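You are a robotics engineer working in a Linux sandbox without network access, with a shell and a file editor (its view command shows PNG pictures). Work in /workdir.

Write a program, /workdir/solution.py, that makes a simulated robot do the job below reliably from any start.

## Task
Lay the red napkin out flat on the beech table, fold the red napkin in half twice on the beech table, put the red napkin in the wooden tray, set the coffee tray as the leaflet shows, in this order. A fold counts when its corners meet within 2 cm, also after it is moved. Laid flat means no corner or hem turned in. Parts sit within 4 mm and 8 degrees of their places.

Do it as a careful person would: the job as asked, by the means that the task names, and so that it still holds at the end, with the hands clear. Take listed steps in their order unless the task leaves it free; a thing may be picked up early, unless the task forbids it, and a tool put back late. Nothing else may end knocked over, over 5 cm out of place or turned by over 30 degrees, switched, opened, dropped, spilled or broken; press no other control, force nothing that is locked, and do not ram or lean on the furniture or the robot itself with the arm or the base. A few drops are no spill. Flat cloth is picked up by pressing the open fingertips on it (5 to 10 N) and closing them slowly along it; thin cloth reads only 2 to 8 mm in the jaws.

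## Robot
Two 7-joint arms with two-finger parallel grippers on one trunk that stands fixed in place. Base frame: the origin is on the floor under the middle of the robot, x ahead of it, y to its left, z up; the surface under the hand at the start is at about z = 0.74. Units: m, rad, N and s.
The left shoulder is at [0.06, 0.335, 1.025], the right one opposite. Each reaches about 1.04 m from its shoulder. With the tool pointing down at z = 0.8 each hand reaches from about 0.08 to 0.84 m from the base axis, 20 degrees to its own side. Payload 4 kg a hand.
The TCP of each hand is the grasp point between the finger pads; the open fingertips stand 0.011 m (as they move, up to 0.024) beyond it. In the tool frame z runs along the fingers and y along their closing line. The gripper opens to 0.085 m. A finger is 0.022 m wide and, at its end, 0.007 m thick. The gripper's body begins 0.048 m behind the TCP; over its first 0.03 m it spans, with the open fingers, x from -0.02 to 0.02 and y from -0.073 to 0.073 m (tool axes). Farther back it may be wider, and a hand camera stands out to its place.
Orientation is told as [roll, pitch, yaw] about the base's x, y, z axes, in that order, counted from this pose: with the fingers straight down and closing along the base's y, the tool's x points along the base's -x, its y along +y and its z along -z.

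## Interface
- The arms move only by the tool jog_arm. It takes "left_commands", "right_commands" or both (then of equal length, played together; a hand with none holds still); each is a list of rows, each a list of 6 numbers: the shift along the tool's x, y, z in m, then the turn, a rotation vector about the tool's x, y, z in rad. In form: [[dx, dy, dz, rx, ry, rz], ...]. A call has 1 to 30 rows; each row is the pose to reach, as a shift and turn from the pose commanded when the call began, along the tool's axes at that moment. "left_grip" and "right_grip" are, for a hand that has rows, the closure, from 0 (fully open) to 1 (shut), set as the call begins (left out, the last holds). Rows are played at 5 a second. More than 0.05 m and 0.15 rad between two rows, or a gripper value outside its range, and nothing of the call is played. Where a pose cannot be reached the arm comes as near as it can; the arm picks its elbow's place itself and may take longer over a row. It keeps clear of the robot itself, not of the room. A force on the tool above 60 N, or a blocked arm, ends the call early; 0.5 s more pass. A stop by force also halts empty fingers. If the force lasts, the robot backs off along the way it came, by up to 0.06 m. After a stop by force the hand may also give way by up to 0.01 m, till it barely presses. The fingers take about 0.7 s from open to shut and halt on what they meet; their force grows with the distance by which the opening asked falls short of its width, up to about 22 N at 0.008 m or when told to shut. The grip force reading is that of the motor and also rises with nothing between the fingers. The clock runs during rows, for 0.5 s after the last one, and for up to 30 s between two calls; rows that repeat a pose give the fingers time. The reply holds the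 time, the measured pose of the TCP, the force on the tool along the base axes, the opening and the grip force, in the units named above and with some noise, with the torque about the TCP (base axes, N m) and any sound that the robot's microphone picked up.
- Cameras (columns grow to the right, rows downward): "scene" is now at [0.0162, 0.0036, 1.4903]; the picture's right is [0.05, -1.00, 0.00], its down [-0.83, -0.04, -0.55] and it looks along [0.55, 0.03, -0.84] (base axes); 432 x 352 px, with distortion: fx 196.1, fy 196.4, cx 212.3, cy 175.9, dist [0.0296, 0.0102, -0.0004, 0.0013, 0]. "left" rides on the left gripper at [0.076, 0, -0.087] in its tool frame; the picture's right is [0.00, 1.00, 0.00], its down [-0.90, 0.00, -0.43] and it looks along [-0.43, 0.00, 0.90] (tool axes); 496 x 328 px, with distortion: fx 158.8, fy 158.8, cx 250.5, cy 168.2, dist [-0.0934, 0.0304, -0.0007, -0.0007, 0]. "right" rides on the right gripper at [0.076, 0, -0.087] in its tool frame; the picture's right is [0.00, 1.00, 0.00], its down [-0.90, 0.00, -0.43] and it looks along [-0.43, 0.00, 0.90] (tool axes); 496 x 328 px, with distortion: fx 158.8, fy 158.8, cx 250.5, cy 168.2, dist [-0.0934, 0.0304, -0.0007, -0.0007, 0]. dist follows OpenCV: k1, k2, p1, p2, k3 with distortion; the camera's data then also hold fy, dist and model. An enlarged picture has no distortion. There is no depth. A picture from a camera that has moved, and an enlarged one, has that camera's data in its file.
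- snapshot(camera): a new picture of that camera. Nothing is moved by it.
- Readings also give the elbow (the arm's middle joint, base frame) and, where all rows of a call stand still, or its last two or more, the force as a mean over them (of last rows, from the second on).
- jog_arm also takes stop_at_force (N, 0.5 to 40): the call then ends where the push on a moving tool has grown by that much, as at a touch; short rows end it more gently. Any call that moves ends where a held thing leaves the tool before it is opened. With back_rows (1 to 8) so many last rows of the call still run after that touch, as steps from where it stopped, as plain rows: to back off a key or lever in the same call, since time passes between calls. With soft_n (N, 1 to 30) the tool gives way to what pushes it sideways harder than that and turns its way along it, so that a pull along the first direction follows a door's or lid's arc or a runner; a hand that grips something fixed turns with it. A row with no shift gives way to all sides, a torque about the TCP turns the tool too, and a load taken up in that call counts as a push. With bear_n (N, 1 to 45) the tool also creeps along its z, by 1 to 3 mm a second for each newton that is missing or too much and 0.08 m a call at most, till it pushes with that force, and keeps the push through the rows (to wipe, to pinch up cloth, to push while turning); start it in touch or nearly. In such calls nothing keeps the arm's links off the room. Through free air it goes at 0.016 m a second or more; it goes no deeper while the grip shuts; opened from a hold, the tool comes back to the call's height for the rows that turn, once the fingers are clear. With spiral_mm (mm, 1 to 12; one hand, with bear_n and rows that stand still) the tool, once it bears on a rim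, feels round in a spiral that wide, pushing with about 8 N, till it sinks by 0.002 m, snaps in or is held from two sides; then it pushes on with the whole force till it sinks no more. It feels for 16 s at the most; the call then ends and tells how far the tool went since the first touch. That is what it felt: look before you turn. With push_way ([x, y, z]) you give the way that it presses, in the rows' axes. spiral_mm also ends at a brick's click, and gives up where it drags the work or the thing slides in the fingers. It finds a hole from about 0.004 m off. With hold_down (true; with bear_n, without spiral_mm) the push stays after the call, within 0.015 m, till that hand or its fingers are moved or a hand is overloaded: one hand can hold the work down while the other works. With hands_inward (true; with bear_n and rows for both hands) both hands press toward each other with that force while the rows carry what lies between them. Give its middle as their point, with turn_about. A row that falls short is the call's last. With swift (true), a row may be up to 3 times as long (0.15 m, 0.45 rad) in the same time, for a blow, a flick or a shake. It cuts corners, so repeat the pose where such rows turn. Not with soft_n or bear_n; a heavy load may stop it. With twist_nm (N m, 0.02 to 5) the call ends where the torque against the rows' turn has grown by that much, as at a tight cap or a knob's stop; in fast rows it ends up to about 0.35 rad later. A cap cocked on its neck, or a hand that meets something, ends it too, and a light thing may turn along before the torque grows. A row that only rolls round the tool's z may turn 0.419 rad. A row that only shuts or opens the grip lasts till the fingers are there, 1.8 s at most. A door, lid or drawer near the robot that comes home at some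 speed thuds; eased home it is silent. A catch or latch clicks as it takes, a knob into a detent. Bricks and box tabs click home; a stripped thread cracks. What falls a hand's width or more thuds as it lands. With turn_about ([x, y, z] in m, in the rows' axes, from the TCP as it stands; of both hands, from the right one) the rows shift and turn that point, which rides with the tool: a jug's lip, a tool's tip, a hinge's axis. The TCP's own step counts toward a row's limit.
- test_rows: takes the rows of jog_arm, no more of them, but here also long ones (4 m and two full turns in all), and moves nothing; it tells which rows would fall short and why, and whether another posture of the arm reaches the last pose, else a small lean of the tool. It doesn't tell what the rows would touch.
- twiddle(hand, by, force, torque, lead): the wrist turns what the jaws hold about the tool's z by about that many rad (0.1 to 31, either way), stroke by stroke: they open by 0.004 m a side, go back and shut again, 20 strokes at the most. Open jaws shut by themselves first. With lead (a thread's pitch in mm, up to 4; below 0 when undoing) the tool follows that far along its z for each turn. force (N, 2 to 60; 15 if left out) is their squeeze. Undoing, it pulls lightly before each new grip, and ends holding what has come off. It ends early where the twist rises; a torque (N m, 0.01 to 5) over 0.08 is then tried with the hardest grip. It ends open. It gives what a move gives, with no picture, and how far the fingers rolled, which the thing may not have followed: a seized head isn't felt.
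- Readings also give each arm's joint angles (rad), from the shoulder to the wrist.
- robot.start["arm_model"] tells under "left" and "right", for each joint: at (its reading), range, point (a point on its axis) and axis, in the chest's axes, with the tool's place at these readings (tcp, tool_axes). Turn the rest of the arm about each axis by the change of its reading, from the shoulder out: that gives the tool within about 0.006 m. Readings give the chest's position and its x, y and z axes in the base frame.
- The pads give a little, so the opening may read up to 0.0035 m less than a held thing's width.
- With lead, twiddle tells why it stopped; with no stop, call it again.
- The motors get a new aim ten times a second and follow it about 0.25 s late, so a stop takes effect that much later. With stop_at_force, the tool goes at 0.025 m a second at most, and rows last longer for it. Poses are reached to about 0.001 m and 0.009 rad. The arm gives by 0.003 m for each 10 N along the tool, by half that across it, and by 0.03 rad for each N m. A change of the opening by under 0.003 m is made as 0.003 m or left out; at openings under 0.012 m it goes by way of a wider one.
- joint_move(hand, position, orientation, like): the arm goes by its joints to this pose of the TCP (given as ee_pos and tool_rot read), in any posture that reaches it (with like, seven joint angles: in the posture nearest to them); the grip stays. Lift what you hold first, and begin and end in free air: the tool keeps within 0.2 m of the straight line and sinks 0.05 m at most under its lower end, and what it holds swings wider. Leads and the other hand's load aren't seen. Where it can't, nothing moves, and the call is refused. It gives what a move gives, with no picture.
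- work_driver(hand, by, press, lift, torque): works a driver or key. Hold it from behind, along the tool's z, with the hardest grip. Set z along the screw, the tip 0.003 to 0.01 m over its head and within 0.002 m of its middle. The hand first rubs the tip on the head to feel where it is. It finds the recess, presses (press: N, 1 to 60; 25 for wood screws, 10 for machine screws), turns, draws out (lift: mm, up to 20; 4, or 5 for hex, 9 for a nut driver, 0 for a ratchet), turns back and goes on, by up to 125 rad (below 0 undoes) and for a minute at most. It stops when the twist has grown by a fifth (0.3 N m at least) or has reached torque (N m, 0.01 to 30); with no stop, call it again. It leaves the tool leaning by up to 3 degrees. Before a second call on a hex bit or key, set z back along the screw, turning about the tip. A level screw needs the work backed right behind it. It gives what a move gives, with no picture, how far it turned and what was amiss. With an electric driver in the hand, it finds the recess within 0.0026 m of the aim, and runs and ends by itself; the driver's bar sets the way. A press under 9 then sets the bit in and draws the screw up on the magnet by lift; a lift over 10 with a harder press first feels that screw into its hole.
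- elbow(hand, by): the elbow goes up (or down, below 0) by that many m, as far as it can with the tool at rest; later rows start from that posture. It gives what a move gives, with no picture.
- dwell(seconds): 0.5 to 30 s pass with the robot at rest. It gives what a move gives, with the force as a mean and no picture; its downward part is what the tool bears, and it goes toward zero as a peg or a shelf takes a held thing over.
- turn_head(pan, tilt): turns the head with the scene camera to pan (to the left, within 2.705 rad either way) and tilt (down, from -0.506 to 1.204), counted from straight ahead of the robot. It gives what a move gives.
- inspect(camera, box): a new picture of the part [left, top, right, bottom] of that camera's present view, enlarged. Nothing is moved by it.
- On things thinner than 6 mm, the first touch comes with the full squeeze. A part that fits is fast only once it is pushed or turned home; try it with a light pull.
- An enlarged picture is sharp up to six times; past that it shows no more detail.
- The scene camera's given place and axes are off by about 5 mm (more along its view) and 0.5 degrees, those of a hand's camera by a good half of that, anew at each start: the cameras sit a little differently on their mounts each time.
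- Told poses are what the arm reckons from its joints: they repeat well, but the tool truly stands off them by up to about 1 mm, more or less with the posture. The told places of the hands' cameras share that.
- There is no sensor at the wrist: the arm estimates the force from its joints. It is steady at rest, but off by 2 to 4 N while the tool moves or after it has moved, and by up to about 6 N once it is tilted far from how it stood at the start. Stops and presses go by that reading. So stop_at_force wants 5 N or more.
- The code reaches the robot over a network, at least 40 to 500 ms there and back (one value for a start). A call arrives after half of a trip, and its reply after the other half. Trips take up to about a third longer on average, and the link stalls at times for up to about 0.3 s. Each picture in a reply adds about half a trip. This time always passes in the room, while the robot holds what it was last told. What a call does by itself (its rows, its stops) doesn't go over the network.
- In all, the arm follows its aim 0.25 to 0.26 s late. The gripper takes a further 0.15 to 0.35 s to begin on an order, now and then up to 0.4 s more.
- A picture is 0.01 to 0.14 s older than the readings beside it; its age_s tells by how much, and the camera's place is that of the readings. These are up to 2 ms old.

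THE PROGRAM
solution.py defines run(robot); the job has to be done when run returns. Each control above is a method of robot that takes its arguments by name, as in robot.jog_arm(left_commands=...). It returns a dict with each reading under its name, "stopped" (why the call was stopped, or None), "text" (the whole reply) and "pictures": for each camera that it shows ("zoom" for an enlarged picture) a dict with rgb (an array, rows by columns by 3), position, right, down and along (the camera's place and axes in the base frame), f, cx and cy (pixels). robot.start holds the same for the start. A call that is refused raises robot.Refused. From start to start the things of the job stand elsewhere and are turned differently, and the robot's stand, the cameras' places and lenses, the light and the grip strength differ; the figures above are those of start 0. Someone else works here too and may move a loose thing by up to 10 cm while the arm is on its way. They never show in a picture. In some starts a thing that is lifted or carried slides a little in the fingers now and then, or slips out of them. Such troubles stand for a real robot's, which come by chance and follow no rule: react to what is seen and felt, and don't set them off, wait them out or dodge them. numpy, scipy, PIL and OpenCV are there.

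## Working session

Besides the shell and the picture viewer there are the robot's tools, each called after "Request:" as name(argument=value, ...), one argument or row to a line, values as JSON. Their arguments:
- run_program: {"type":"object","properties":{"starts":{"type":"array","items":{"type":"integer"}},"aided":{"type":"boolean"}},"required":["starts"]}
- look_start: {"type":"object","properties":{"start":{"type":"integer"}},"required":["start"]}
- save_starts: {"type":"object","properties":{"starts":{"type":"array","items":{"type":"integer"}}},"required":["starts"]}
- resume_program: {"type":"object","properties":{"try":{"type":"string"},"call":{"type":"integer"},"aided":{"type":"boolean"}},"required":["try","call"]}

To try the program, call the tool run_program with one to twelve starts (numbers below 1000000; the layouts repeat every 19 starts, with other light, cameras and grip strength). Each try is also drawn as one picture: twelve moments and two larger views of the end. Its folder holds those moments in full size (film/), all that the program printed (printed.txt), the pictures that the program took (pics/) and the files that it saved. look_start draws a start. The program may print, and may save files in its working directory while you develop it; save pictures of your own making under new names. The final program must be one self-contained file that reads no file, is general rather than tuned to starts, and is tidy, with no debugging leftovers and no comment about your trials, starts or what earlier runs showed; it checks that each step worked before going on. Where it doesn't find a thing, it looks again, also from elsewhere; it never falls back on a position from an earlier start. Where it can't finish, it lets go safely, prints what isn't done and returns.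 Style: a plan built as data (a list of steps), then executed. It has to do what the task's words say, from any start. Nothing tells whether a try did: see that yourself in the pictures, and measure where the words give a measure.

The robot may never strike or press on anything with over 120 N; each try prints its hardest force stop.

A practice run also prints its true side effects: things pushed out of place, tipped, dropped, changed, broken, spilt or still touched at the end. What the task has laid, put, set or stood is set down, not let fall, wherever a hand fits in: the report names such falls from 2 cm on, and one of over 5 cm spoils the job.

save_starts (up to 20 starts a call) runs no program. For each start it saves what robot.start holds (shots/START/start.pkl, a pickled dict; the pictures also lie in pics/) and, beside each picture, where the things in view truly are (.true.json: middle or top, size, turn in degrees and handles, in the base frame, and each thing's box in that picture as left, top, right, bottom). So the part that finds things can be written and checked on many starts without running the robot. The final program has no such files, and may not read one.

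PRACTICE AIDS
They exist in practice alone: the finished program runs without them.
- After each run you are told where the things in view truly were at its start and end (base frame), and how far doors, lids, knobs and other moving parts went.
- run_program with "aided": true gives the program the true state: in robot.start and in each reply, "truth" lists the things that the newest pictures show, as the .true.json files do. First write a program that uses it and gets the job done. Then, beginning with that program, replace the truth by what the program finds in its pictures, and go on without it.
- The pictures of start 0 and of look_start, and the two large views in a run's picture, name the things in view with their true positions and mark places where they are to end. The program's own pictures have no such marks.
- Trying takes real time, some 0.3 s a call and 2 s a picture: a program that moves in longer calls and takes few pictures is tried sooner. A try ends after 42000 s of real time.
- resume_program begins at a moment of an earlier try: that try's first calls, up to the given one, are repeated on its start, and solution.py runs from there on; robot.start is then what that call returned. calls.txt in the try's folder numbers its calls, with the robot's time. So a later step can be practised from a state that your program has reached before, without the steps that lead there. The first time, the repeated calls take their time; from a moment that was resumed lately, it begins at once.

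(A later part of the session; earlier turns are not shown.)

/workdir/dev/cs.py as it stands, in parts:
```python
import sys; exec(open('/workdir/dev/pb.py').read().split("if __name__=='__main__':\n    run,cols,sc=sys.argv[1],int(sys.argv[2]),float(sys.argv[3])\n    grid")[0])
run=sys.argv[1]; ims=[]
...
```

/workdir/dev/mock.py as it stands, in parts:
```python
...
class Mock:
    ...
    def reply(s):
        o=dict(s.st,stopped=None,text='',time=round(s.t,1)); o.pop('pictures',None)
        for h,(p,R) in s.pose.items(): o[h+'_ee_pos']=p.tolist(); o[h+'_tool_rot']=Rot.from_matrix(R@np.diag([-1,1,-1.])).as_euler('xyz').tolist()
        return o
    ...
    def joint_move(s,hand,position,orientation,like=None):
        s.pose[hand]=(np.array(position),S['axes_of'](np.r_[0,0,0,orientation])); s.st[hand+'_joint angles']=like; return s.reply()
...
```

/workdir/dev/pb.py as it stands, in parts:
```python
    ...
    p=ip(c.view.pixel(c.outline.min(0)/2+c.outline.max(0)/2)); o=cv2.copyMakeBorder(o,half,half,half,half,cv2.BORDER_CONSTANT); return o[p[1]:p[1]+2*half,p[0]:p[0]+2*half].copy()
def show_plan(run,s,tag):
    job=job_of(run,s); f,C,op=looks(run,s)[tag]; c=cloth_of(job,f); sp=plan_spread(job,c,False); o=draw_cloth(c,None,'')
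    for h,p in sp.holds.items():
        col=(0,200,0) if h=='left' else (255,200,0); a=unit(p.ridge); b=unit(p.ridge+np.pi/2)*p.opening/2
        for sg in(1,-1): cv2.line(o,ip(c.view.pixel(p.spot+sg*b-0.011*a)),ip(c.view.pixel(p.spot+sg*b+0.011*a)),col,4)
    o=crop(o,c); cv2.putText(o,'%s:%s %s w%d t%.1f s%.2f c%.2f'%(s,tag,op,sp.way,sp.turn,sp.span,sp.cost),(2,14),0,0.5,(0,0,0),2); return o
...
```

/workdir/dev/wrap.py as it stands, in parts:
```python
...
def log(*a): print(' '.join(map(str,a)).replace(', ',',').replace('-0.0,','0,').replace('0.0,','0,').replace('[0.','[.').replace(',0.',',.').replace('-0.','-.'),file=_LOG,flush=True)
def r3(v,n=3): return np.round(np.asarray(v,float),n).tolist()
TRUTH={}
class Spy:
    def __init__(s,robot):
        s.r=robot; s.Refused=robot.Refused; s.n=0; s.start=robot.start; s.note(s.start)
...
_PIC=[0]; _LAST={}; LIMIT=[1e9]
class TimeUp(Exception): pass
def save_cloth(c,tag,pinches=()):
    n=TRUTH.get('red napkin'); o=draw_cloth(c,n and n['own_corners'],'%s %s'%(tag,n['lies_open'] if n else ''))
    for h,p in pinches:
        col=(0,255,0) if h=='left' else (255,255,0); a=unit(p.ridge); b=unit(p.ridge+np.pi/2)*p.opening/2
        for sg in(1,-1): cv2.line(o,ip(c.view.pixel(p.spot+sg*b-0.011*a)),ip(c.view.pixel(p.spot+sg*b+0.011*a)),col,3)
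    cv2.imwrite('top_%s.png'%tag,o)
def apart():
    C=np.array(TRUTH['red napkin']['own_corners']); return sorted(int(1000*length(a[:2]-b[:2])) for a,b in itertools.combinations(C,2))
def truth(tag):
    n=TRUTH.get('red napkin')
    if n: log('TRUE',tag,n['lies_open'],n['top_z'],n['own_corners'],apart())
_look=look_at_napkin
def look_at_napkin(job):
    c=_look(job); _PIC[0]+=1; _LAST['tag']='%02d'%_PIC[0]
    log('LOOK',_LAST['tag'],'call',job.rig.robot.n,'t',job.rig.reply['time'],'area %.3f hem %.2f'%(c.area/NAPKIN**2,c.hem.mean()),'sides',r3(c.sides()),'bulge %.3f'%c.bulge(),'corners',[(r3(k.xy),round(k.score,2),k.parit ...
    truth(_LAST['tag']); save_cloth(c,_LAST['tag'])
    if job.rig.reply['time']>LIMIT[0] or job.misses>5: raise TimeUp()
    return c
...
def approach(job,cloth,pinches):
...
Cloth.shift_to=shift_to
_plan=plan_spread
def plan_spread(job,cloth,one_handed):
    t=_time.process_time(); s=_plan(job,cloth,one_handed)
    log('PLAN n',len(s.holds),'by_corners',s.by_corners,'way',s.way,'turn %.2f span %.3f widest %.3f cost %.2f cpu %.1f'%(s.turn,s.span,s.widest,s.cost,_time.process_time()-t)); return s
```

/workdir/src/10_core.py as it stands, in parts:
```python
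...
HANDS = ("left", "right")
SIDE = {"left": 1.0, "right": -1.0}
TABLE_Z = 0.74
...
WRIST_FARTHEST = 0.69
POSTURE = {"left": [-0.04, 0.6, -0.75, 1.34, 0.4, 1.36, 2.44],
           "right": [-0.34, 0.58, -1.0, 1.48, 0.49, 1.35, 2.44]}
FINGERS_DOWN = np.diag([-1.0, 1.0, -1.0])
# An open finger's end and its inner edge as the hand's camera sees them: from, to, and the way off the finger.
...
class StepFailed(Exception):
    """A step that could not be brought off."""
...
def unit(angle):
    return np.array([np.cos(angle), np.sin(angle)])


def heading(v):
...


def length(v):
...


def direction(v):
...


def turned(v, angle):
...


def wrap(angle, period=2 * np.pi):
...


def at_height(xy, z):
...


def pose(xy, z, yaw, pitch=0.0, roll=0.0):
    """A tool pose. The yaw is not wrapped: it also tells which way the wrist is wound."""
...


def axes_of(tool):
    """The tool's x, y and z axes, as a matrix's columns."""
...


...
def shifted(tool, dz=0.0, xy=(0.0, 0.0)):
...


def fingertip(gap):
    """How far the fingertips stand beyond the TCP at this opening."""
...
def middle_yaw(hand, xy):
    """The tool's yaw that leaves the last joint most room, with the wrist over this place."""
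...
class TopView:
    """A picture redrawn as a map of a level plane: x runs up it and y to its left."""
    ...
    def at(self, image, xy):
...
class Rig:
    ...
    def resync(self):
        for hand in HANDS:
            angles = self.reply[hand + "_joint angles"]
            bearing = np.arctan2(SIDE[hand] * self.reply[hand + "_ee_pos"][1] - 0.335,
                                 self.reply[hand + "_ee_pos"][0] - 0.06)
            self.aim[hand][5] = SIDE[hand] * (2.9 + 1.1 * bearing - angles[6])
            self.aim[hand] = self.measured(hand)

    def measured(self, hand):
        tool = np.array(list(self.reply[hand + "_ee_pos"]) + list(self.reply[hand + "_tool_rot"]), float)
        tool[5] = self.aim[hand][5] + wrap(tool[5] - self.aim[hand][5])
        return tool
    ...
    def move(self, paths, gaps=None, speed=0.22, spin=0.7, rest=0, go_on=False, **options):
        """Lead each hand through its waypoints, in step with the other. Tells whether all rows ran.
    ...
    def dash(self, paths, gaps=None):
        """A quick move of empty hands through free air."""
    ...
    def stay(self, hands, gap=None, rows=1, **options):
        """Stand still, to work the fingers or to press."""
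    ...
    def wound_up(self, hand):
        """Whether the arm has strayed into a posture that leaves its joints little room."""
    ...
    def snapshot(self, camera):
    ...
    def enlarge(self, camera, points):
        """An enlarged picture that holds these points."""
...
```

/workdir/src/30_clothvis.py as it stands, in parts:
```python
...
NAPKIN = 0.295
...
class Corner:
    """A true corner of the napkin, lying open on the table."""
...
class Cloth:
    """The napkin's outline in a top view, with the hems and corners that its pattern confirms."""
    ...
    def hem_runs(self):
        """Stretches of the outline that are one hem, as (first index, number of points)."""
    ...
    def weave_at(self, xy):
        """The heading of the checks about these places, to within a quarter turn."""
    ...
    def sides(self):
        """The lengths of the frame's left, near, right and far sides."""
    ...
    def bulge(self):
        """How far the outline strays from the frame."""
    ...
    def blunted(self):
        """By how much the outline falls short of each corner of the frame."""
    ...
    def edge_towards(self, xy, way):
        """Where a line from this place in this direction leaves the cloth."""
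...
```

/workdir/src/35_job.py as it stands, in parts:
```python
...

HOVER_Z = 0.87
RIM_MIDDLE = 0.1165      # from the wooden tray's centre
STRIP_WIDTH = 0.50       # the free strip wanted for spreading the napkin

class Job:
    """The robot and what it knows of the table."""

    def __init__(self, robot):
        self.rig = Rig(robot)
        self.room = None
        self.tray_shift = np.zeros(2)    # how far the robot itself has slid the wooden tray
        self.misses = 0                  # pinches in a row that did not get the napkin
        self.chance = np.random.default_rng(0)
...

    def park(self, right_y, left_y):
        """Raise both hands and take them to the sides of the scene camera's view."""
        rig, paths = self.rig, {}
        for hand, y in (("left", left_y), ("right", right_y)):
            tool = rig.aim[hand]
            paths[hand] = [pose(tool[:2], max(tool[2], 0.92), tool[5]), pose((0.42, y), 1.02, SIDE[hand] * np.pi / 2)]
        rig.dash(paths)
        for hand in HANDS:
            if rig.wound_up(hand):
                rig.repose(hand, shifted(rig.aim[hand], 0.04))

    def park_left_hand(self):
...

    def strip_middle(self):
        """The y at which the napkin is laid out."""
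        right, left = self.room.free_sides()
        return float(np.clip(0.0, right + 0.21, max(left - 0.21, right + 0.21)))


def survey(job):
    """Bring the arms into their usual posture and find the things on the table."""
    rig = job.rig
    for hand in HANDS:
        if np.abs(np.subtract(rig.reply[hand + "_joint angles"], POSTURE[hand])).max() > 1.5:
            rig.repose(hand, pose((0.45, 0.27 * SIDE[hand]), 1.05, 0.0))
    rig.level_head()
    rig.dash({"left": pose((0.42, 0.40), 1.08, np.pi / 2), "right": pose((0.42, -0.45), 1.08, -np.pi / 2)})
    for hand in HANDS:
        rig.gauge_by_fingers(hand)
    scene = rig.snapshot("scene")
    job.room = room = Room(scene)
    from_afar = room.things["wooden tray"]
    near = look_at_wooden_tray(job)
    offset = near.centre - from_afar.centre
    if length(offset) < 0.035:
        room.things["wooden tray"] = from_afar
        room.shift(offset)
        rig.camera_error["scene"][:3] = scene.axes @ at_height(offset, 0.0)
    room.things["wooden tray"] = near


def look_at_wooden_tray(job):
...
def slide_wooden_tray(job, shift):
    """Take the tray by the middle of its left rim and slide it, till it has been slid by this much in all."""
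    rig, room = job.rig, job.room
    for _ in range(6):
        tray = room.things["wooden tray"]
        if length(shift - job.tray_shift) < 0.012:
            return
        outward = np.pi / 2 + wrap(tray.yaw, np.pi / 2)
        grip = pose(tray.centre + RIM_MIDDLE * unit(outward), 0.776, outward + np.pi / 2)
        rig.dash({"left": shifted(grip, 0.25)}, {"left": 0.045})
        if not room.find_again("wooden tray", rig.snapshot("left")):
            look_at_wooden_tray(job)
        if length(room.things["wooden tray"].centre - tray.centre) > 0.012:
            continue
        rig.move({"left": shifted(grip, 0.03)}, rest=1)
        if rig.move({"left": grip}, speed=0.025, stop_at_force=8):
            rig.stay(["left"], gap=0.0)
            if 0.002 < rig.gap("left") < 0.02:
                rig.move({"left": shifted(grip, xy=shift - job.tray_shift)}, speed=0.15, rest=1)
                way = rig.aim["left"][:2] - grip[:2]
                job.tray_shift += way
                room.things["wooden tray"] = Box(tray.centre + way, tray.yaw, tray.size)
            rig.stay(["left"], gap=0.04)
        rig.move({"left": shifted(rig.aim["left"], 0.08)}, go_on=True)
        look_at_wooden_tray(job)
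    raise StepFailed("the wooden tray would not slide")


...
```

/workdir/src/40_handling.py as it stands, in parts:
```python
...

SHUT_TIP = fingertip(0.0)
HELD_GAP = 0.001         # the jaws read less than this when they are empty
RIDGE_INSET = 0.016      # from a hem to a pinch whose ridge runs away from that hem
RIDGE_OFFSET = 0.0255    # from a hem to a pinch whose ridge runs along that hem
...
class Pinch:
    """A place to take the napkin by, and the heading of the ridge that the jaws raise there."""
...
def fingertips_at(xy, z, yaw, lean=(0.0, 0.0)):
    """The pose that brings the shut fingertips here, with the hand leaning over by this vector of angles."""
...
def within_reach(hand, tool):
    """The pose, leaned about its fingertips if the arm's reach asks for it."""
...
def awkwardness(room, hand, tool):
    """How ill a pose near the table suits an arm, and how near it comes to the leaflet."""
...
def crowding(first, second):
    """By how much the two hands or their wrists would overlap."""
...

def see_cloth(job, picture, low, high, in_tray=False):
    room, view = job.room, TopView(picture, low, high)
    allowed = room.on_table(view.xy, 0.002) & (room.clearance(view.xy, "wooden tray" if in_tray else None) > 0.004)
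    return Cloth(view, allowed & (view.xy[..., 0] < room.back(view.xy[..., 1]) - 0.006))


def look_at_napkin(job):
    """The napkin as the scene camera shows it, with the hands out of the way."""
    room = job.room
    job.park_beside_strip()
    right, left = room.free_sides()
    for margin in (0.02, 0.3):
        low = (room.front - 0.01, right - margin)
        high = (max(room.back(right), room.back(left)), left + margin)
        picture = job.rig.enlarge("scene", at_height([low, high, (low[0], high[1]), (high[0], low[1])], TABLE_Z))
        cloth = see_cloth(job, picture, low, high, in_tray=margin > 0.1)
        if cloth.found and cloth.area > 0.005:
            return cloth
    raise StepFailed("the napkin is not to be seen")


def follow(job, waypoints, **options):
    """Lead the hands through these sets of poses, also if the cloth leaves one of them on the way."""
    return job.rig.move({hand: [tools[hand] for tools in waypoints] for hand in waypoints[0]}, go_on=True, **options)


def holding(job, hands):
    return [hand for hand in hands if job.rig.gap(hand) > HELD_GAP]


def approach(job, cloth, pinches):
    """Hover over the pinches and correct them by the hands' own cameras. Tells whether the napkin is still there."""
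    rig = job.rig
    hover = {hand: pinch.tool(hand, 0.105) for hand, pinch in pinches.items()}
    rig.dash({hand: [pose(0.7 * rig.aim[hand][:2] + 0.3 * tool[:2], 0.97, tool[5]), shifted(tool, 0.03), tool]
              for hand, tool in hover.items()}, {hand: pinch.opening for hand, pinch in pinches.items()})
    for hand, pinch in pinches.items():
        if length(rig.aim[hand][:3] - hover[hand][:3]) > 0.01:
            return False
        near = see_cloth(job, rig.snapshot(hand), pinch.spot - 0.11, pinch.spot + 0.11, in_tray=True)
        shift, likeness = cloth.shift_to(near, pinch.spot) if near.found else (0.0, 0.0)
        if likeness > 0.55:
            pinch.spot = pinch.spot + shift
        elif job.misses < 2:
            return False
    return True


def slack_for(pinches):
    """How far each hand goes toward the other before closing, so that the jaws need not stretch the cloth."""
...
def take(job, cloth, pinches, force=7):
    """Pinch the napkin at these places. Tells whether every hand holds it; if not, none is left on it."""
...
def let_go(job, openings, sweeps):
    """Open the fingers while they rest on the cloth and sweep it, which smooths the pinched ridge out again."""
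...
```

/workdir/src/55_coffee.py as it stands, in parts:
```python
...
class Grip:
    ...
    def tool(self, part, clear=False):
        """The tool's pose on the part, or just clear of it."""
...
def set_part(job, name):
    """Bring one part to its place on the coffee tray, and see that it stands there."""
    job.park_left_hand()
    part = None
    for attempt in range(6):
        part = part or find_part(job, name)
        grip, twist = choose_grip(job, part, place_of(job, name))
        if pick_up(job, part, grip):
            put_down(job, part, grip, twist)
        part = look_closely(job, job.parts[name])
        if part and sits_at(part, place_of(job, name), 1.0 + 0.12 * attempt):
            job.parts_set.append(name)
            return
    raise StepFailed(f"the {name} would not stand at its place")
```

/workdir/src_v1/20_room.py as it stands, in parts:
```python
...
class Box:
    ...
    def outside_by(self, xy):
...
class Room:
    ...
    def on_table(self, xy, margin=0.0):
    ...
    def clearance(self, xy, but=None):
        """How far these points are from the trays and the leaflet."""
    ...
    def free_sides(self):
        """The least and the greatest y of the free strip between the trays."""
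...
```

```bash
cd /workdir && mkdir -p old && cp -r src old/src_021 && python3 - <<'E'
import re
def sub(path,old,new,count=1):
    s=open(path).read(); assert s.count(old)>=1,(path,old); open(path,'w').write(s.replace(old,new,count))
sub('src/10_core.py','''        angles = self.reply[hand + "_joint angles"]
        return angles[1] < 0 or angles[5] < 0 or np.abs(angles)[[0, 2, 4]].max() > 2.2

    def repose(self, hand, tool):
        """Go by the joints into the arm's usual posture."""
        self.reply = self.robot.joint_move(hand=hand, position=[float(v) for v in tool[:3]],
                                           orientation=[float(wrap(v)) for v in tool[3:]], like=POSTURE[hand])
        self.resync()
''','''        return np.any(np.abs(np.subtract(self.reply[hand + "_joint angles"], POSTURE)) > POSTURE_PLAY)

    def repose(self, hand, tool):
        """Go by the joints to this pose, in the arm's usual posture. Tells whether there was a way."""
        try:
            self.reply = self.robot.joint_move(hand=hand, position=[float(v) for v in tool[:3]],
                                               orientation=[float(wrap(v)) for v in tool[3:]], like=POSTURE)
        except self.robot.Refused:
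            return False
        self.resync()
        return True
''')
sub('src/10_core.py','''POSTURE = {"left": [-0.04, 0.6, -0.75, 1.34, 0.4, 1.36, 2.44],
           "right": [-0.34, 0.58, -1.0, 1.48, 0.49, 1.35, 2.44]}
''','''POSTURE = [-0.3, 0.58, -0.8, 1.45, 0.45, 1.35, 1.9]         # the joints of either arm over the table
POSTURE_PLAY = [1.3, 0.58, 1.25, 1.5, 1.5, 1.3, np.inf]
''')
s=open('src/35_job.py').read()
a=s.index('    def park(self'); b=s.index('    def strip_middle')
s=s[:a]+'''    def park(self, hands=HANDS):
        """Raise these hands and take them to the sides, out of the scene camera's view and of each other's way."""
        rig = self.rig
        for _ in range(3):
            away = [hand for hand in hands if length(rig.aim[hand][:3] - PARKED[hand][:3]) > 0.03]
            if away:
                rig.dash({hand: way_to_park(hand, rig.aim[hand]) for hand in away})
            astray = [hand for hand in away if rig.wound_up(hand) or length(rig.aim[hand] - PARKED[hand]) > 0.1]
            if all([rig.repose(hand, shifted(PARKED[hand], 0.02)) for hand in astray]):
                return

'''+s[b:]
s=s.replace('''class Job:''','''def way_to_park(hand, tool):
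    """Up first, and apart from the other hand before turning."""
    lifted = pose(tool[:2], max(tool[2], 0.90), tool[5])
    return [lifted, pose(0.65 * tool[:2] + 0.35 * PARKED[hand][:2], max(tool[2], 0.96), tool[5]), PARKED[hand]]


class Job:''')
s=s.replace('HOVER_Z = 0.87\n','PARKED = {"left": pose((0.42, 0.40), 1.03, np.pi / 2), "right": pose((0.42, -0.42), 1.03, -np.pi / 2)}\n')
s=s.replace('''        if np.abs(np.subtract(rig.reply[hand + "_joint angles"], POSTURE[hand])).max() > 1.5:
            rig.repose(''','''        if rig.wound_up(hand) or rig.reply[hand + "_joint angles"][6] < 0.9:
            rig.repose(''')
s=s.replace('0.776, outward','0.780, outward')
open('src/35_job.py','w').write(s)

s=open('src/40_handling.py').read()
a=s.index('def see_cloth'); b=s.index('def follow')
s=s[:a]+'''def see_cloth(job, picture, low, high, in_tray=False):
    """What a picture shows of the napkin, either on the bare table or inside the wooden tray."""
    room, view = job.room, TopView(picture, low, high, z=(TRAY_FLOOR_Z if in_tray else TABLE_Z) + 0.002)
    if in_tray:
        return Cloth(view, room.things["wooden tray"].outside_by(view.xy) < -0.008)
    allowed = room.on_table(view.xy, 0.002) & (room.clearance(view.xy) > 0.004)
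    return Cloth(view, allowed & (view.xy[..., 0] < room.back(view.xy[..., 1]) - 0.006))


def look_into_tray(job):
    tray = look_at_wooden_tray(job)
    picture = job.rig.enlarge("left", at_height(tray.corners(), TRAY_FLOOR_Z))
    return see_cloth(job, picture, tray.centre - 0.2, tray.centre + 0.2, in_tray=True)


def look_at_napkin(job):
    """The napkin as it lies between the trays, else anywhere on the table, else in the wooden tray."""
    room = job.room
    job.park()
    right, left = room.free_sides()
    for margin in (0.02, 0.3):
        low = (room.front - 0.01, right - margin)
        high = (max(room.back(right), room.back(left)), left + margin)
        picture = job.rig.enlarge("scene", at_height([low, high, (low[0], high[1]), (high[0], low[1])], TABLE_Z))
        cloth = see_cloth(job, picture, low, high)
        if cloth.found and cloth.area > 0.005:
            return cloth
    cloth = look_into_tray(job)
    if not cloth.found:
        raise StepFailed("the napkin is not to be seen")
    return cloth


'''+s[b:]
s=s.replace('''        near = see_cloth(job, rig.snapshot(hand), pinch.spot - 0.11, pinch.spot + 0.11, in_tray=True)
''','''        in_tray = job.room.things["wooden tray"].outside_by(pinch.spot) < 0
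        near = see_cloth(job, rig.snapshot(hand), pinch.spot - 0.11, pinch.spot + 0.11, in_tray)
''')
s=s.replace('SHUT_TIP = fingertip(0.0)\n','SHUT_TIP = fingertip(0.0)\nTRAY_FLOOR_Z = 0.745\n')
open('src/40_handling.py','w').write(s)
sub('src/55_coffee.py','job.park_left_hand()','job.park(["left"])')
E
cat > src/42_flatten.py <<'E'


# ---------------------------------------------------------------- laying the napkin flat

HANG_Z = 1.075           # of the fingertips, with the napkin hanging clear of the table
TUCK = 0.010             # an outline that falls this far short of a corner has that corner turned in
SPREADS = 30


class Hold(Pinch):
    """A pinch on the outline, with the way from there into the cloth, the hems it lies on and the corner it is."""

    def __init__(self, spot, ridge, opening, inward, worth, hems=(), corner=None):
        super().__init__(spot, ridge, opening)
        self.inward, self.worth, self.hems, self.corner = direction(inward), worth, set(hems) - {-1}, corner

    def with_yaw(self, yaw):
        hold = copy.copy(self)
        hold.ridge = yaw
        return hold


def corner_holds(corner, wider, hems=()):
    return [Hold(corner.xy + RIDGE_INSET * along + (RIDGE_OFFSET + wider / 2) * across, heading(along), 0.04 + wider,
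                 along + across, 2 * corner.score - 0.7, hems, corner) for along, across in (corner.legs, corner.legs[::-1])]


def holds_on(job, cloth):
    """The places at which the napkin can be taken. Each miss makes the jaws open wider."""
    room, outline, normal, count = job.room, cloth.outline, cloth.normal, len(cloth.outline)
    wider = 0.008 * min(job.misses, 2)
    hem_at = np.full(count, -1)
    for number, (first, size) in enumerate(cloth.hem_runs()):
        hem_at[(first + np.arange(size)) % count] = number if size > 30 else -1
    holds = [hold for corner in cloth.corners
             for hold in corner_holds(corner, wider, hem_at[[corner.index - 5, (corner.index + 5) % count]])]
    inward = np.roll(outline, 22, axis=0) + np.roll(outline, -22, axis=0) - 2 * outline
    sharpness = np.sum(inward * normal, axis=1) / 0.044
    tips = (sharpness == ndimage.maximum_filter1d(sharpness, 25, mode="wrap")) & (sharpness > 0.4)
    inward = inward * (sharpness > 0)[:, None] + 0.01 * normal
    spots = outline + 0.025 * inward / length(inward)[:, None]
    weave = cloth.weave_at(spots)
    for i in np.flatnonzero((tips | (np.arange(count) % 14 == 0)) & ~cloth.cut):
        if any(length(corner.xy - outline[i]) < 0.04 for corner in cloth.corners):
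            continue
        if hem_at[i] >= 0 and sharpness[i] < 0.2:
            holds.append(Hold(outline[i] + RIDGE_INSET * normal[i], heading(normal[i]), 0.05 + wider, normal[i], 0.45,
                              [hem_at[i]]))
        else:
            holds += [Hold(spots[i], weave[i] + quarter, 0.05 + wider, inward[i], 0.7 * sharpness[i] * tips[i])
                      for quarter in (0, np.pi / 2)]

    def free(hold):
        fingers = hold.spot + np.outer((1, -1), unit(hold.ridge + np.pi / 2)) * (hold.opening / 2 + 0.004)
        off_rim = np.abs(room.things["wooden tray"].outside_by(fingers) + 0.005).min() > 0.02
        return (room.on_table(fingers, 0.008).all() and room.clearance(fingers, but="wooden tray").min() > 0.02
                and off_rim and cloth.view.at(cloth.mask, hold.spot) > 0.5)

    return [hold for hold in holds if free(hold)]


def neighbouring_corners(first, second):
    return bool(first.corner and second.corner and first.corner.parity != second.corner.parity
                and min(first.corner.score, second.corner.score) > 0.77 and length(first.spot - second.spot) < 0.30)


def promise(first, second, last_hem):
    """How well the napkin is likely to open when it hangs from these two holds."""
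    line = first.spot - second.spot
    span, worth = length(line), first.worth + second.worth
    if span < 0.15:
        return -np.inf
    worth += sum(0.4 * abs(unit(hold.ridge) @ line) / span for hold in (first, second) if hold.corner)
    if last_hem is not None and max(abs(hold.spot[0] - last_hem) for hold in (first, second)) < 0.065:
        worth -= 3
    if neighbouring_corners(first, second):
        return worth + 3
    if first.hems & second.hems:
        return worth + 0.2 + 7 * span
    return worth - 8 * max(span - 0.24, 0) - 2 * bool(first.corner and second.corner)


class Spread:
    """One go at spreading the napkin: lift it, pull it taut between the hands, and draw it over the table.

    The hands lay it forward (way 1) or backward (way -1), whichever leaves the held hem leading, unless it is
    to be turned over.
    """

    def __init__(self, job, holds, turn_over=False):
        self.job, self.y, self.turn_over = job, job.strip_middle(), turn_over
        room = job.room
        far = min(room.back(self.y + 0.17), room.back(self.y - 0.17))
        self.turn, self.way, self.span, self.widest, self.by_hem = 0.0, 1, 0.0, 0.0, False
        if len(holds) == 2:
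            left, right = holds["left"], holds["right"]
            line = left.spot - right.spot
            self.turn = wrap(np.pi / 2 - heading(line))
            self.span = length(line) - sum(length(slack) for slack in slack_for(holds).values())
            self.widest = min(0.35, 2 * min(abs(side - self.y) for side in room.free_sides()) - 0.13)
            self.by_hem = neighbouring_corners(left, right) or bool(left.hems & right.hems)
            if self.by_hem and not turn_over and turned(left.inward + right.inward, self.turn)[0] > 0:
                self.way = -1
            if neighbouring_corners(left, right):
                self.widest = NAPKIN - sum(RIDGE_INSET if abs(unit(hold.ridge) @ direction(line)) > 0.707
                                           else RIDGE_OFFSET + hold.opening / 2 for hold in (left, right))
        self.end = min(far - 0.09, room.front + 0.29) if self.way > 0 else room.front + 0.07
        self.start = room.front + 0.03 if self.way > 0 else min(self.end + 0.33, far - 0.015)
        choices = [self._wrist_choices(hand, hold) for hand, hold in holds.items()]
        self.cost, best = min(((self._cost(choice), choice) for choice in itertools.product(*choices)),
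                              key=lambda option: option[0])
        self.holds = {hand: hold for hand, (_, hold, _) in zip(holds, best)}
        self.last_yaws = {hand: yaw for hand, (_, _, yaw) in zip(holds, best)}

    def _wrist_choices(self, hand, hold):
        """The best ways to turn a wrist: what each costs, the hold with its yaw, and the yaw at the end."""
        room, choices = self.job.room, []
        middle = middle_yaw(hand, hold.spot)
        nearest = middle + wrap(hold.ridge - middle, np.pi)
        for yaw in (nearest, nearest - np.sign(nearest - middle) * np.pi):
            first = awkwardness(room, hand, hold.with_yaw(yaw).tool(hand, 0.0))
            below = np.floor((yaw + self.turn) / (np.pi / 2))
            for last_yaw in np.pi / 2 * (below + np.arange(*((0, 2) if self.span else (-1, 3)))):
                last = fingertips_at((self.end, self.y + SIDE[hand] * self.span / 2), TABLE_Z, last_yaw)
                twist = abs(last_yaw - yaw - self.turn) * (1.5 if self.by_hem else 0.25)
                trailing = self.way * turned(hold.inward, last_yaw - yaw)[0] * (-1 if self.turn_over else 1)
                cost = first + awkwardness(room, hand, within_reach(hand, last)) + twist + 0.8 * max(trailing, 0)
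                choices.append((cost + 0.02 * abs(SIDE[hand] * yaw - 1.6), hold.with_yaw(yaw), last_yaw))
        return choices

    def _cost(self, choice):
        cost = sum(part[0] for part in choice)
        if len(choice) == 1:
            return cost
        holds = {hand: hold for hand, (_, hold, _) in zip(HANDS, choice)}
        slack = slack_for(holds)
        down = [shifted(hold.tool(hand, 0.0), xy=slack[hand]) for hand, hold in holds.items()]
        pairs = [down, [shifted(tool, xy=0.2 * (PARKED[hand][:2] - tool[:2])) for hand, tool in zip(HANDS, down)],
                 [pose((0, SIDE[hand] * self.span / 2), 1, yaw) for hand, (_, _, yaw) in zip(HANDS, choice)]]
        return (cost + 100 * max(crowding(*pair) for pair in pairs) + 4 * max(abs(self.turn) - 1.65, 0)
                + 0.08 * abs(self.turn) + 0.3 * (self.way < 0))

    def _poses(self, hands, middle, z, span, part=1.0):
        """The hands about this middle, with this part of their turn done."""
        line = unit(np.pi / 2 - (1 - part) * self.turn)
        yaws = {hand: (1 - part) * self.holds[hand].ridge + part * self.last_yaws[hand] for hand in hands}
        return {hand: within_reach(hand, fingertips_at(middle + SIDE[hand] * line * span / 2, z, yaws[hand]))
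                for hand in hands}

    def _tips(self, hands):
        rig = self.job.rig
        tips = np.array([(rig.aim[hand][:3] + SHUT_TIP * axes_of(rig.aim[hand])[:, 2])[:2] for hand in hands])
        return tips.mean(axis=0), length(tips[0] - tips[-1])

    def run(self, cloth):
        """Tells whether all the hands held the napkin to the end."""
        job, rig = self.job, self.job.rig
        if not take(job, cloth, self.holds):
            return False
        hands = list(self.holds)
        taken, span = self._tips(hands)
        above = np.array([self.start, self.y])
        follow(job, [self._poses(hands, taken + part * (above - taken), z, span, part)
                     for part, z in ((0, 0.80), (0.25, 0.90), (0.5, 0.98), (0.75, 1.04), (1, HANG_Z))])
        if len(holding(job, hands)) == 2 and self.widest > span + 0.004:
            taut = not rig.move(self._poses(hands, above, HANG_Z, self.widest), stop_at_force=5)
            span = self._tips(hands)[1] - 0.01 * taut
        held = holding(job, hands)
        if len(held) == 1 < len(hands):
            job.park(set(hands) - set(held))
            span = 0.0
        if held:
            self._lay(held, span)
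        return held == hands

    def _lay(self, hands, span):
        """Lay the napkin down behind the hands: drawn over the table's front edge, or lowered toward the robot."""
        front, start, end, way = self.job.room.front, self.start, self.end, self.way
        if way > 0:
            path = [(front - 0.025, 1.035), (front - 0.025, 0.915), (front + 0.11, 0.80)]
        else:
            path = [(start + part * (end - start), z) for part, z in ((0, 1.035), (0.2, 0.985), (0.5, 0.90), (0.8, 0.815))]
        path += [(end + 0.008 * way, 0.772), (end, TABLE_Z + 0.004)]
        follow(self.job, [self._poses(hands, np.array([x, self.y]), z, span) for x, z in path], speed=0.18)
        sweeps = {}
        for hand in hands:
            outward, across = np.array([way, SIDE[hand] * (span > 0)]), unit(self.last_yaws[hand] + np.pi / 2)
            sweeps[hand] = outward * (0.015, 0.004) + across * (across @ outward) * self.holds[hand].opening / 2
        let_go(self.job, {hand: self.holds[hand].opening + 0.004 for hand in hands}, sweeps)


def plan_spread(job, cloth, last_hem, one_handed):
    """The most promising way to lift the napkin that also suits the arms."""
    holds = holds_on(job, cloth)
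    if not holds:
        raise StepFailed("no part of the napkin lies free")
    for hold in holds:
        hold.worth += job.chance.normal(0, 0.06 + 0.15 * job.misses)
    pairs = [(promise(*pair, last_hem), pair) for pair in itertools.combinations(holds, 2) if not one_handed]
    best, best_value = None, -1.0
    for value, pair in sorted(pairs, key=lambda option: -option[0])[:80]:
        for left, right in (pair, pair[::-1]):
            if value > best_value and left.spot[1] > right.spot[1] - 0.06:
                spread = Spread(job, {"left": left, "right": right})
                if value - spread.cost > best_value and spread.cost < 2:
                    best, best_value = spread, value - spread.cost
    if best:
        return best
    singles = sorted(holds, key=lambda hold: -hold.worth - 4 * length(hold.spot - cloth.middle))[:6]
    spreads = [(hold, Spread(job, {hand: hold})) for hold in singles for hand in HANDS]
    return min(spreads, key=lambda option: option[1].cost + 0.1 * singles.index(option[0]))[1]


def plan_turning_over(job, cloth):
    """A lay that turns the napkin over, so that its most blunted corner comes to lie near, with the tuck on top."""
    frame = cloth.frame()
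    legs = [[direction(frame[(k + step) % 4] - frame[k]) for step in (1, -1)] for k in range(4)]
    holds = [corner_holds(Corner(frame[k], legs[k], (k, 0), 1.0, 0), 0.0) for k in range(4)]
    spreads = [Spread(job, {"left": left, "right": right}, turn_over=True)
               for k in range(4) if np.argmax(cloth.blunted()) not in (k, (k + 1) % 4)
               for left, right in itertools.product(holds[k], holds[(k + 1) % 4]) if left.spot[1] > right.spot[1] - 0.06]
    return min(spreads, key=lambda spread: spread.cost)


def stroke_corners(job, cloth, pairs, stretch):
    """Run the shut fingertips out over these pairs of corners, which turns them back out, and then pull them apart."""
    rig, frame = job.rig, cloth.frame()
    for pair in pairs:
        corners = dict(zip(HANDS, frame[list(pair)]))
        outward = {hand: direction(corner - frame.mean(axis=0)) for hand, corner in corners.items()}
        ends = {hand: Pinch(corners[hand] - 0.014 * outward[hand], SIDE[hand] * np.pi / 2, 0.0) for hand in HANDS}
        if not approach(job, cloth, ends):
            job.misses += 1
            return
        job.misses = 0
        first, last = ({hand: shifted(end.tool(hand, 0.004), xy=-back * outward[hand]) for hand, end in ends.items()}
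                       for back in (0.041, 0.0))
        follow(job, [{hand: shifted(tool, 0.025) for hand, tool in first.items()}])
        follow(job, [first, last], speed=0.06)
        if stretch:
            pull = np.clip((NAPKIN * np.sqrt(2) - length(corners["left"] - corners["right"])) / 2, 0, 0.015) + 0.004
            rig.move({hand: [last[hand]] * 3 + [shifted(last[hand], xy=pull * outward[hand])] for hand in HANDS},
                     speed=0.04, rest=1, bear_n=5)
        rig.move({hand: shifted(rig.aim[hand], 0.08) for hand in HANDS}, speed=0.15)


def is_whole_square(cloth, slack):
    """Whether the outline is the whole napkin, with no hem turned in."""
    return (cloth.area > (0.965 - 3 * slack) * NAPKIN ** 2 and cloth.sides().min() > 0.282 - slack
            and cloth.bulge() < 0.012 + slack / 2 and cloth.hem.mean() > 0.8 - 2 * slack)


def flatten(job):
    """Spread the napkin again and again, each time by the best places that show, and smooth it, till it lies flat."""
    areas, last_hem, smoothed, eased = [], None, 0, 0.0
    for _ in range(SPREADS):
        cloth = look_at_napkin(job)
        if smoothed and is_whole_square(cloth, eased) and cloth.blunted().max() < TUCK:
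            return
        if smoothed < 2 and is_whole_square(cloth, 0.012 if smoothed else 0.03):
            stroke_corners(job, cloth, [(0, 2), (1, 3)], stretch=True)
            smoothed, eased = smoothed + 1, min(eased + 0.002, 0.008)
            continue
        if smoothed and is_whole_square(cloth, 0.02) and cloth.blunted().max() > TUCK:
            spread = plan_turning_over(job, cloth)
        else:
            areas += [cloth.area] * (not job.misses)
            stuck = len(areas) > 3 and max(areas[-3:]) < 0.5 * NAPKIN ** 2
            spread = plan_spread(job, cloth, last_hem, one_handed=stuck or job.misses > 3)
        if len(spread.holds) == 1:
            areas.clear()
        if spread.run(cloth):
            last_hem = spread.end if spread.by_hem and not spread.turn_over else None
            if spread.turn_over:
                stroke_corners(job, look_at_napkin(job), [(1, 2)], stretch=False)
        smoothed = 0
    raise StepFailed("the napkin would not lie flat")
E
cat > src/45_fold.py <<'E'


# ---------------------------------------------------------------- folding the napkin and putting it away

FORWARD = np.array([1.0, 0.0])
SCOOP_OPENING = 0.054
SCOOP_DEPTH = 0.046      # from an edge to the fingertips, once they have scooped it up
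TRIES = 4

# The fingertips' way in the second fold: how far past the crease as a part of their first distance from it, the
# height, and how far the hand leans ahead.
FOLD_ARC = [(-0.8, 0.785, 0.0), (-0.4, 0.82, 0.1), (0.0, 0.83, 0.25), (0.4, 0.82, 0.45), (0.8, 0.785, 0.65),
            (0.966, 0.757, 0.8)]


def is_rectangle(cloth, size, slack):
    """Whether the outline is a rectangle of this depth and width."""
    return cloth.found and np.abs(cloth.sides() - np.tile(size, 2)).max() < slack and cloth.bulge() < slack


def side_middles(cloth):
    """The middles of a rectangular outline's left and right edges, and the direction from the right one to the left."""
    frame = cloth.frame()
    left, right = frame[:2].mean(axis=0), frame[2:].mean(axis=0)
    line = direction(left - right)
    return cloth.edge_towards(left, line), cloth.edge_towards(right, -line), line


def views_of(job, size):
    """The napkin as it shows at each try at taking it, for as long as it is a rectangle of this size."""
    for _ in range(TRIES):
        cloth = look_at_napkin(job)
        if not is_rectangle(cloth, size, 0.025):
            raise StepFailed("the napkin has lost its shape")
        yield cloth
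    raise StepFailed("the napkin could not be picked up")


def fold_once(job):
    """Lift the napkin by the middles of its side hems, so that it hangs folded, and draw it onto the table."""
    rig, front, y = job.rig, job.room.front, job.strip_middle()
    for cloth in views_of(job, (NAPKIN, NAPKIN)):
        left, right, line = side_middles(cloth)
        pinches = {hand: Pinch(edge - SIDE[hand] * RIDGE_INSET * line, heading(line) - np.pi * (hand == "right"),
                               0.042 + 0.004 * job.misses) for hand, edge in zip(HANDS, (left, right))}
        if take(job, cloth, pinches):
            break
    span = length(pinches["left"].spot - pinches["right"].spot)
    crease = min(0.29, min(job.room.back(y + 0.15), job.room.back(y - 0.15)) - front - 0.11)
    path = [{hand: fingertips_at(pinch.spot, 0.92, pinch.ridge) for hand, pinch in pinches.items()}]
    path += [{hand: fingertips_at((front + x, y + SIDE[hand] * span / 2), z, SIDE[hand] * np.pi / 2, 0.5 * FORWARD)
              for hand in HANDS} for x, z in ((-0.03, 0.92), (-0.03, 0.81), (0.06, 0.77), (crease, 0.751))]
    follow(job, path, speed=0.15, rest=1)
    rig.stay(HANDS, gap=0.02, rows=2)
    follow(job, [{hand: shifted(rig.aim[hand], up, ahead * FORWARD) for hand in HANDS}
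                 for ahead, up in ((0.03, 0.0), (0.045, 0.07))], speed=0.1)
    if not is_rectangle(look_at_napkin(job), (NAPKIN / 2, NAPKIN), FOLD_SLACK[0]):
        raise StepFailed("the first fold is not true")


def scoop(job, cloth, edge, outward):
    """Take all layers at this point of the left or right edge. Returns where the fingertips hold them, or None.

    One finger holds the layers down while the other, on the table, pushes them all up against it.
    """
    rig = job.rig
    pinch = Pinch(edge - (SCOOP_DEPTH - SCOOP_OPENING / 2) * outward, np.pi + wrap(heading(outward) + np.pi / 2, np.pi),
                  SCOOP_OPENING, 0.06 * outward)
    if approach(job, cloth, {"left": pinch}):
        rig.move({"left": pinch.tool("left", 0.007)}, speed=0.12)
        rig.stay(["left"], rows=4, bear_n=7)
        for gap in SCOOP_OPENING * np.array([2, 1, 0]) / 3:
            rig.move({"left": shifted(rig.aim["left"], xy=-SCOOP_OPENING / 6 * outward)}, {"left": gap}, speed=0.02, bear_n=7)
        if holding(job, ["left"]):
            job.misses = 0
            return pinch.spot - SCOOP_OPENING / 2 * outward
        let_go(job, {"left": SCOOP_OPENING}, {"left": SCOOP_OPENING / 2 * outward})
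    job.misses += 1
    return None


def lead_left(job, tools, **options):
    follow(job, [{"left": within_reach("left", tool)} for tool in tools], **options)


def iron(job, edge, outward, yaw, floor):
    """Run the shut fingertips out to this edge, just over the folded napkin, to take out the ridge left by the jaws."""
    first, last = (fingertips_at(edge - inset * outward, floor + 0.009, yaw) for inset in (0.062, 0.014))
    job.rig.dash({"left": shifted(first, 0.05)}, {"left": 0.0})
    lead_left(job, [first, last], speed=0.08, rest=1)
    lead_left(job, [shifted(last, 0.08)], speed=0.15)


def fold_again(job):
    """Scoop up the folded strip's right end, and turn it over onto the left end like a page."""
    rig = job.rig
    for cloth in views_of(job, (NAPKIN / 2, NAPKIN)):
        left, right, line = side_middles(cloth)
        tips = scoop(job, cloth, right, -line)
        if tips is not None:
            break
    radius, yaw = length(left - right) / 2 - SCOOP_DEPTH, np.pi + heading(line) - np.pi / 2
    crease = tips + radius * line
    lead_left(job, [fingertips_at(crease + part * radius * line, z, yaw, lean * line) for part, z, lean in FOLD_ARC],
              speed=0.12, rest=1)
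    lean = FOLD_ARC[-1][2]
    for gap in (0.025, 0.05):
        rig.move({"left": shifted(rig.aim["left"], 0.0125 * np.sin(lean), -0.0125 * np.cos(lean) * line)}, {"left": gap},
                 speed=0.03, go_on=True)
    rig.move({"left": shifted(rig.aim["left"], 0.003, 0.04 * line)}, speed=0.06, go_on=True)
    rig.move({"left": shifted(rig.aim["left"], 0.08, 0.01 * line)}, speed=0.15, go_on=True)
    iron(job, crease + (radius + SCOOP_DEPTH) * line, line, yaw, TABLE_Z)
    if not is_rectangle(look_at_napkin(job), (NAPKIN / 2, NAPKIN / 2), FOLD_SLACK[1]):
        raise StepFailed("the second fold is not true")


def put_away(job):
    """Scoop the folded napkin up by its four corners, and tow it over the rim into the wooden tray."""
    rig, tray = job.rig, look_at_wooden_tray(job)
    for cloth in views_of(job, (NAPKIN / 2, NAPKIN / 2)):
        line = side_middles(cloth)[2]
        beside_corner = cloth.frame()[1] + 0.02 * turned(line, -np.pi / 2)
        tips = scoop(job, cloth, cloth.edge_towards(beside_corner, line), line)
        if tips is not None:
            break
    straight = heading(tray.centre - tips)
    travel = straight + np.clip(wrap(tray.yaw + np.pi / 4 - straight, np.pi / 2), -0.25, 0.35)
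    end, yaw = tray.centre + 0.055 * unit(travel + 0.15), travel + np.pi / 4
    path = [fingertips_at(tips + 0.03 * line, 0.78, heading(line) + np.pi / 2 - 0.15)]
    path += [fingertips_at(end - back * unit(travel), z, yaw)
             for back, z in ((0.2, 0.79), (0.1, 0.79), (0.04, 0.775), (0.0, TRAY_FLOOR_Z + 0.011))]
    lead_left(job, path, speed=0.1, spin=0.5, rest=1)
    outward = unit(yaw - np.pi / 2)
    for gap in (0.016, 0.032, 0.048):
        rig.move({"left": shifted(rig.aim["left"], xy=0.008 * outward)}, {"left": gap}, speed=0.025, go_on=True)
    rig.move({"left": shifted(rig.aim["left"], 0.06)}, speed=0.12, go_on=True)
    iron(job, end + SCOOP_DEPTH * outward, outward, yaw, TRAY_FLOOR_Z)
    if not is_rectangle(look_into_tray(job), (NAPKIN / 2, NAPKIN / 2), FOLD_SLACK[2]):
        raise StepFailed("the napkin does not lie folded in the wooden tray")


FOLD_SLACK = (0.02, 0.025, 0.03)
E
python3 - <<'E'
s=open('/workdir/dev/wrap.py').read()
a=s.index('_plan=plan_spread')
s=s[:a]+'''_plan=plan_spread
def _say(s,t): log('PLAN n',len(s.holds),'by_hem',s.by_hem,'way',s.way,'turn %.2f span %.3f widest %.3f cost %.2f cpu %.1f'%(s.turn,s.span,s.widest,s.cost,_time.process_time()-t),'OVER'*s.turn_over); return s
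def plan_spread(job,cloth,last_hem,one_handed):
    t=_time.process_time(); return _say(_plan(job,cloth,last_hem,one_handed),t)
_over=plan_turning_over
def plan_turning_over(job,cloth):
    t=_time.process_time(); return _say(_over(job,cloth),t)
_into=look_into_tray
def look_into_tray(job):
    c=_into(job); _PIC[0]+=1; _LAST['tag']='%02d'%_PIC[0]
    if c.found: _describe(job,c,'INTO')
    return c
'''
s=s.replace('''    log('LOOK',_LAST['tag'],'call',job.rig.robot.n,'t',job.rig.reply['time'],'area %.3f hem %.2f'%(c.area/NAPKIN**2,c.hem.mean()),'sides',r3(c.sides()),'bulge %.3f'%c.bulge(),'corners',[(r3(k.xy),round(k.score,2),k.parity) for k in c.corners])
    truth(_LAST['tag']); save_cloth(c,_LAST['tag'])
''','''    _describe(job,c,'LOOK')
''').replace('''_look=look_at_napkin''','''def _describe(job,c,word):
    log(word,_LAST['tag'],'call',job.rig.robot.n,'t',job.rig.reply['time'],'area %.3f hem %.2f'%(c.area/NAPKIN**2,c.hem.mean()),'sides',r3(c.sides()),'bulge %.3f'%c.bulge(),'blunt',(1000*c.blunted()).round().astype(int).tolist(),'corners',[(r3(k.xy),round(k.score,2),k.parity) for k in c.corners])
    truth(_LAST['tag']); save_cloth(c,_LAST['tag'])
_look=look_at_napkin''').replace('''    if job.rig.reply['time']>LIMIT[0] or job.misses>5: raise TimeUp()''','''    if job.rig.reply['time']>LIMIT[0] or job.misses>7: raise TimeUp()''')
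open('/workdir/dev/wrap.py','w').write(s)
s=open('/workdir/dev/pb.py').read()
s=s.replace("sp=plan_spread(job,c,False)","sp=plan_turning_over(job,c) if over else plan_spread(job,c,None,False)").replace("def show_plan(run,s,tag):","def show_plan(run,s,tag,over=None):")
open('/workdir/dev/pb.py','w').write(s)
E
python3 dev/pb.py 016 6 0.85 26:01 26:02 26:03 26:04 26:05 26:06 26:07 26:08 26:09 26:10 26:11 21:01 21:02 21:03 21:04 21:05 21:06 21:07 21:08 21:09:o 33:04:o 33:08 33:09 33:10
```

```text
(no output)
```

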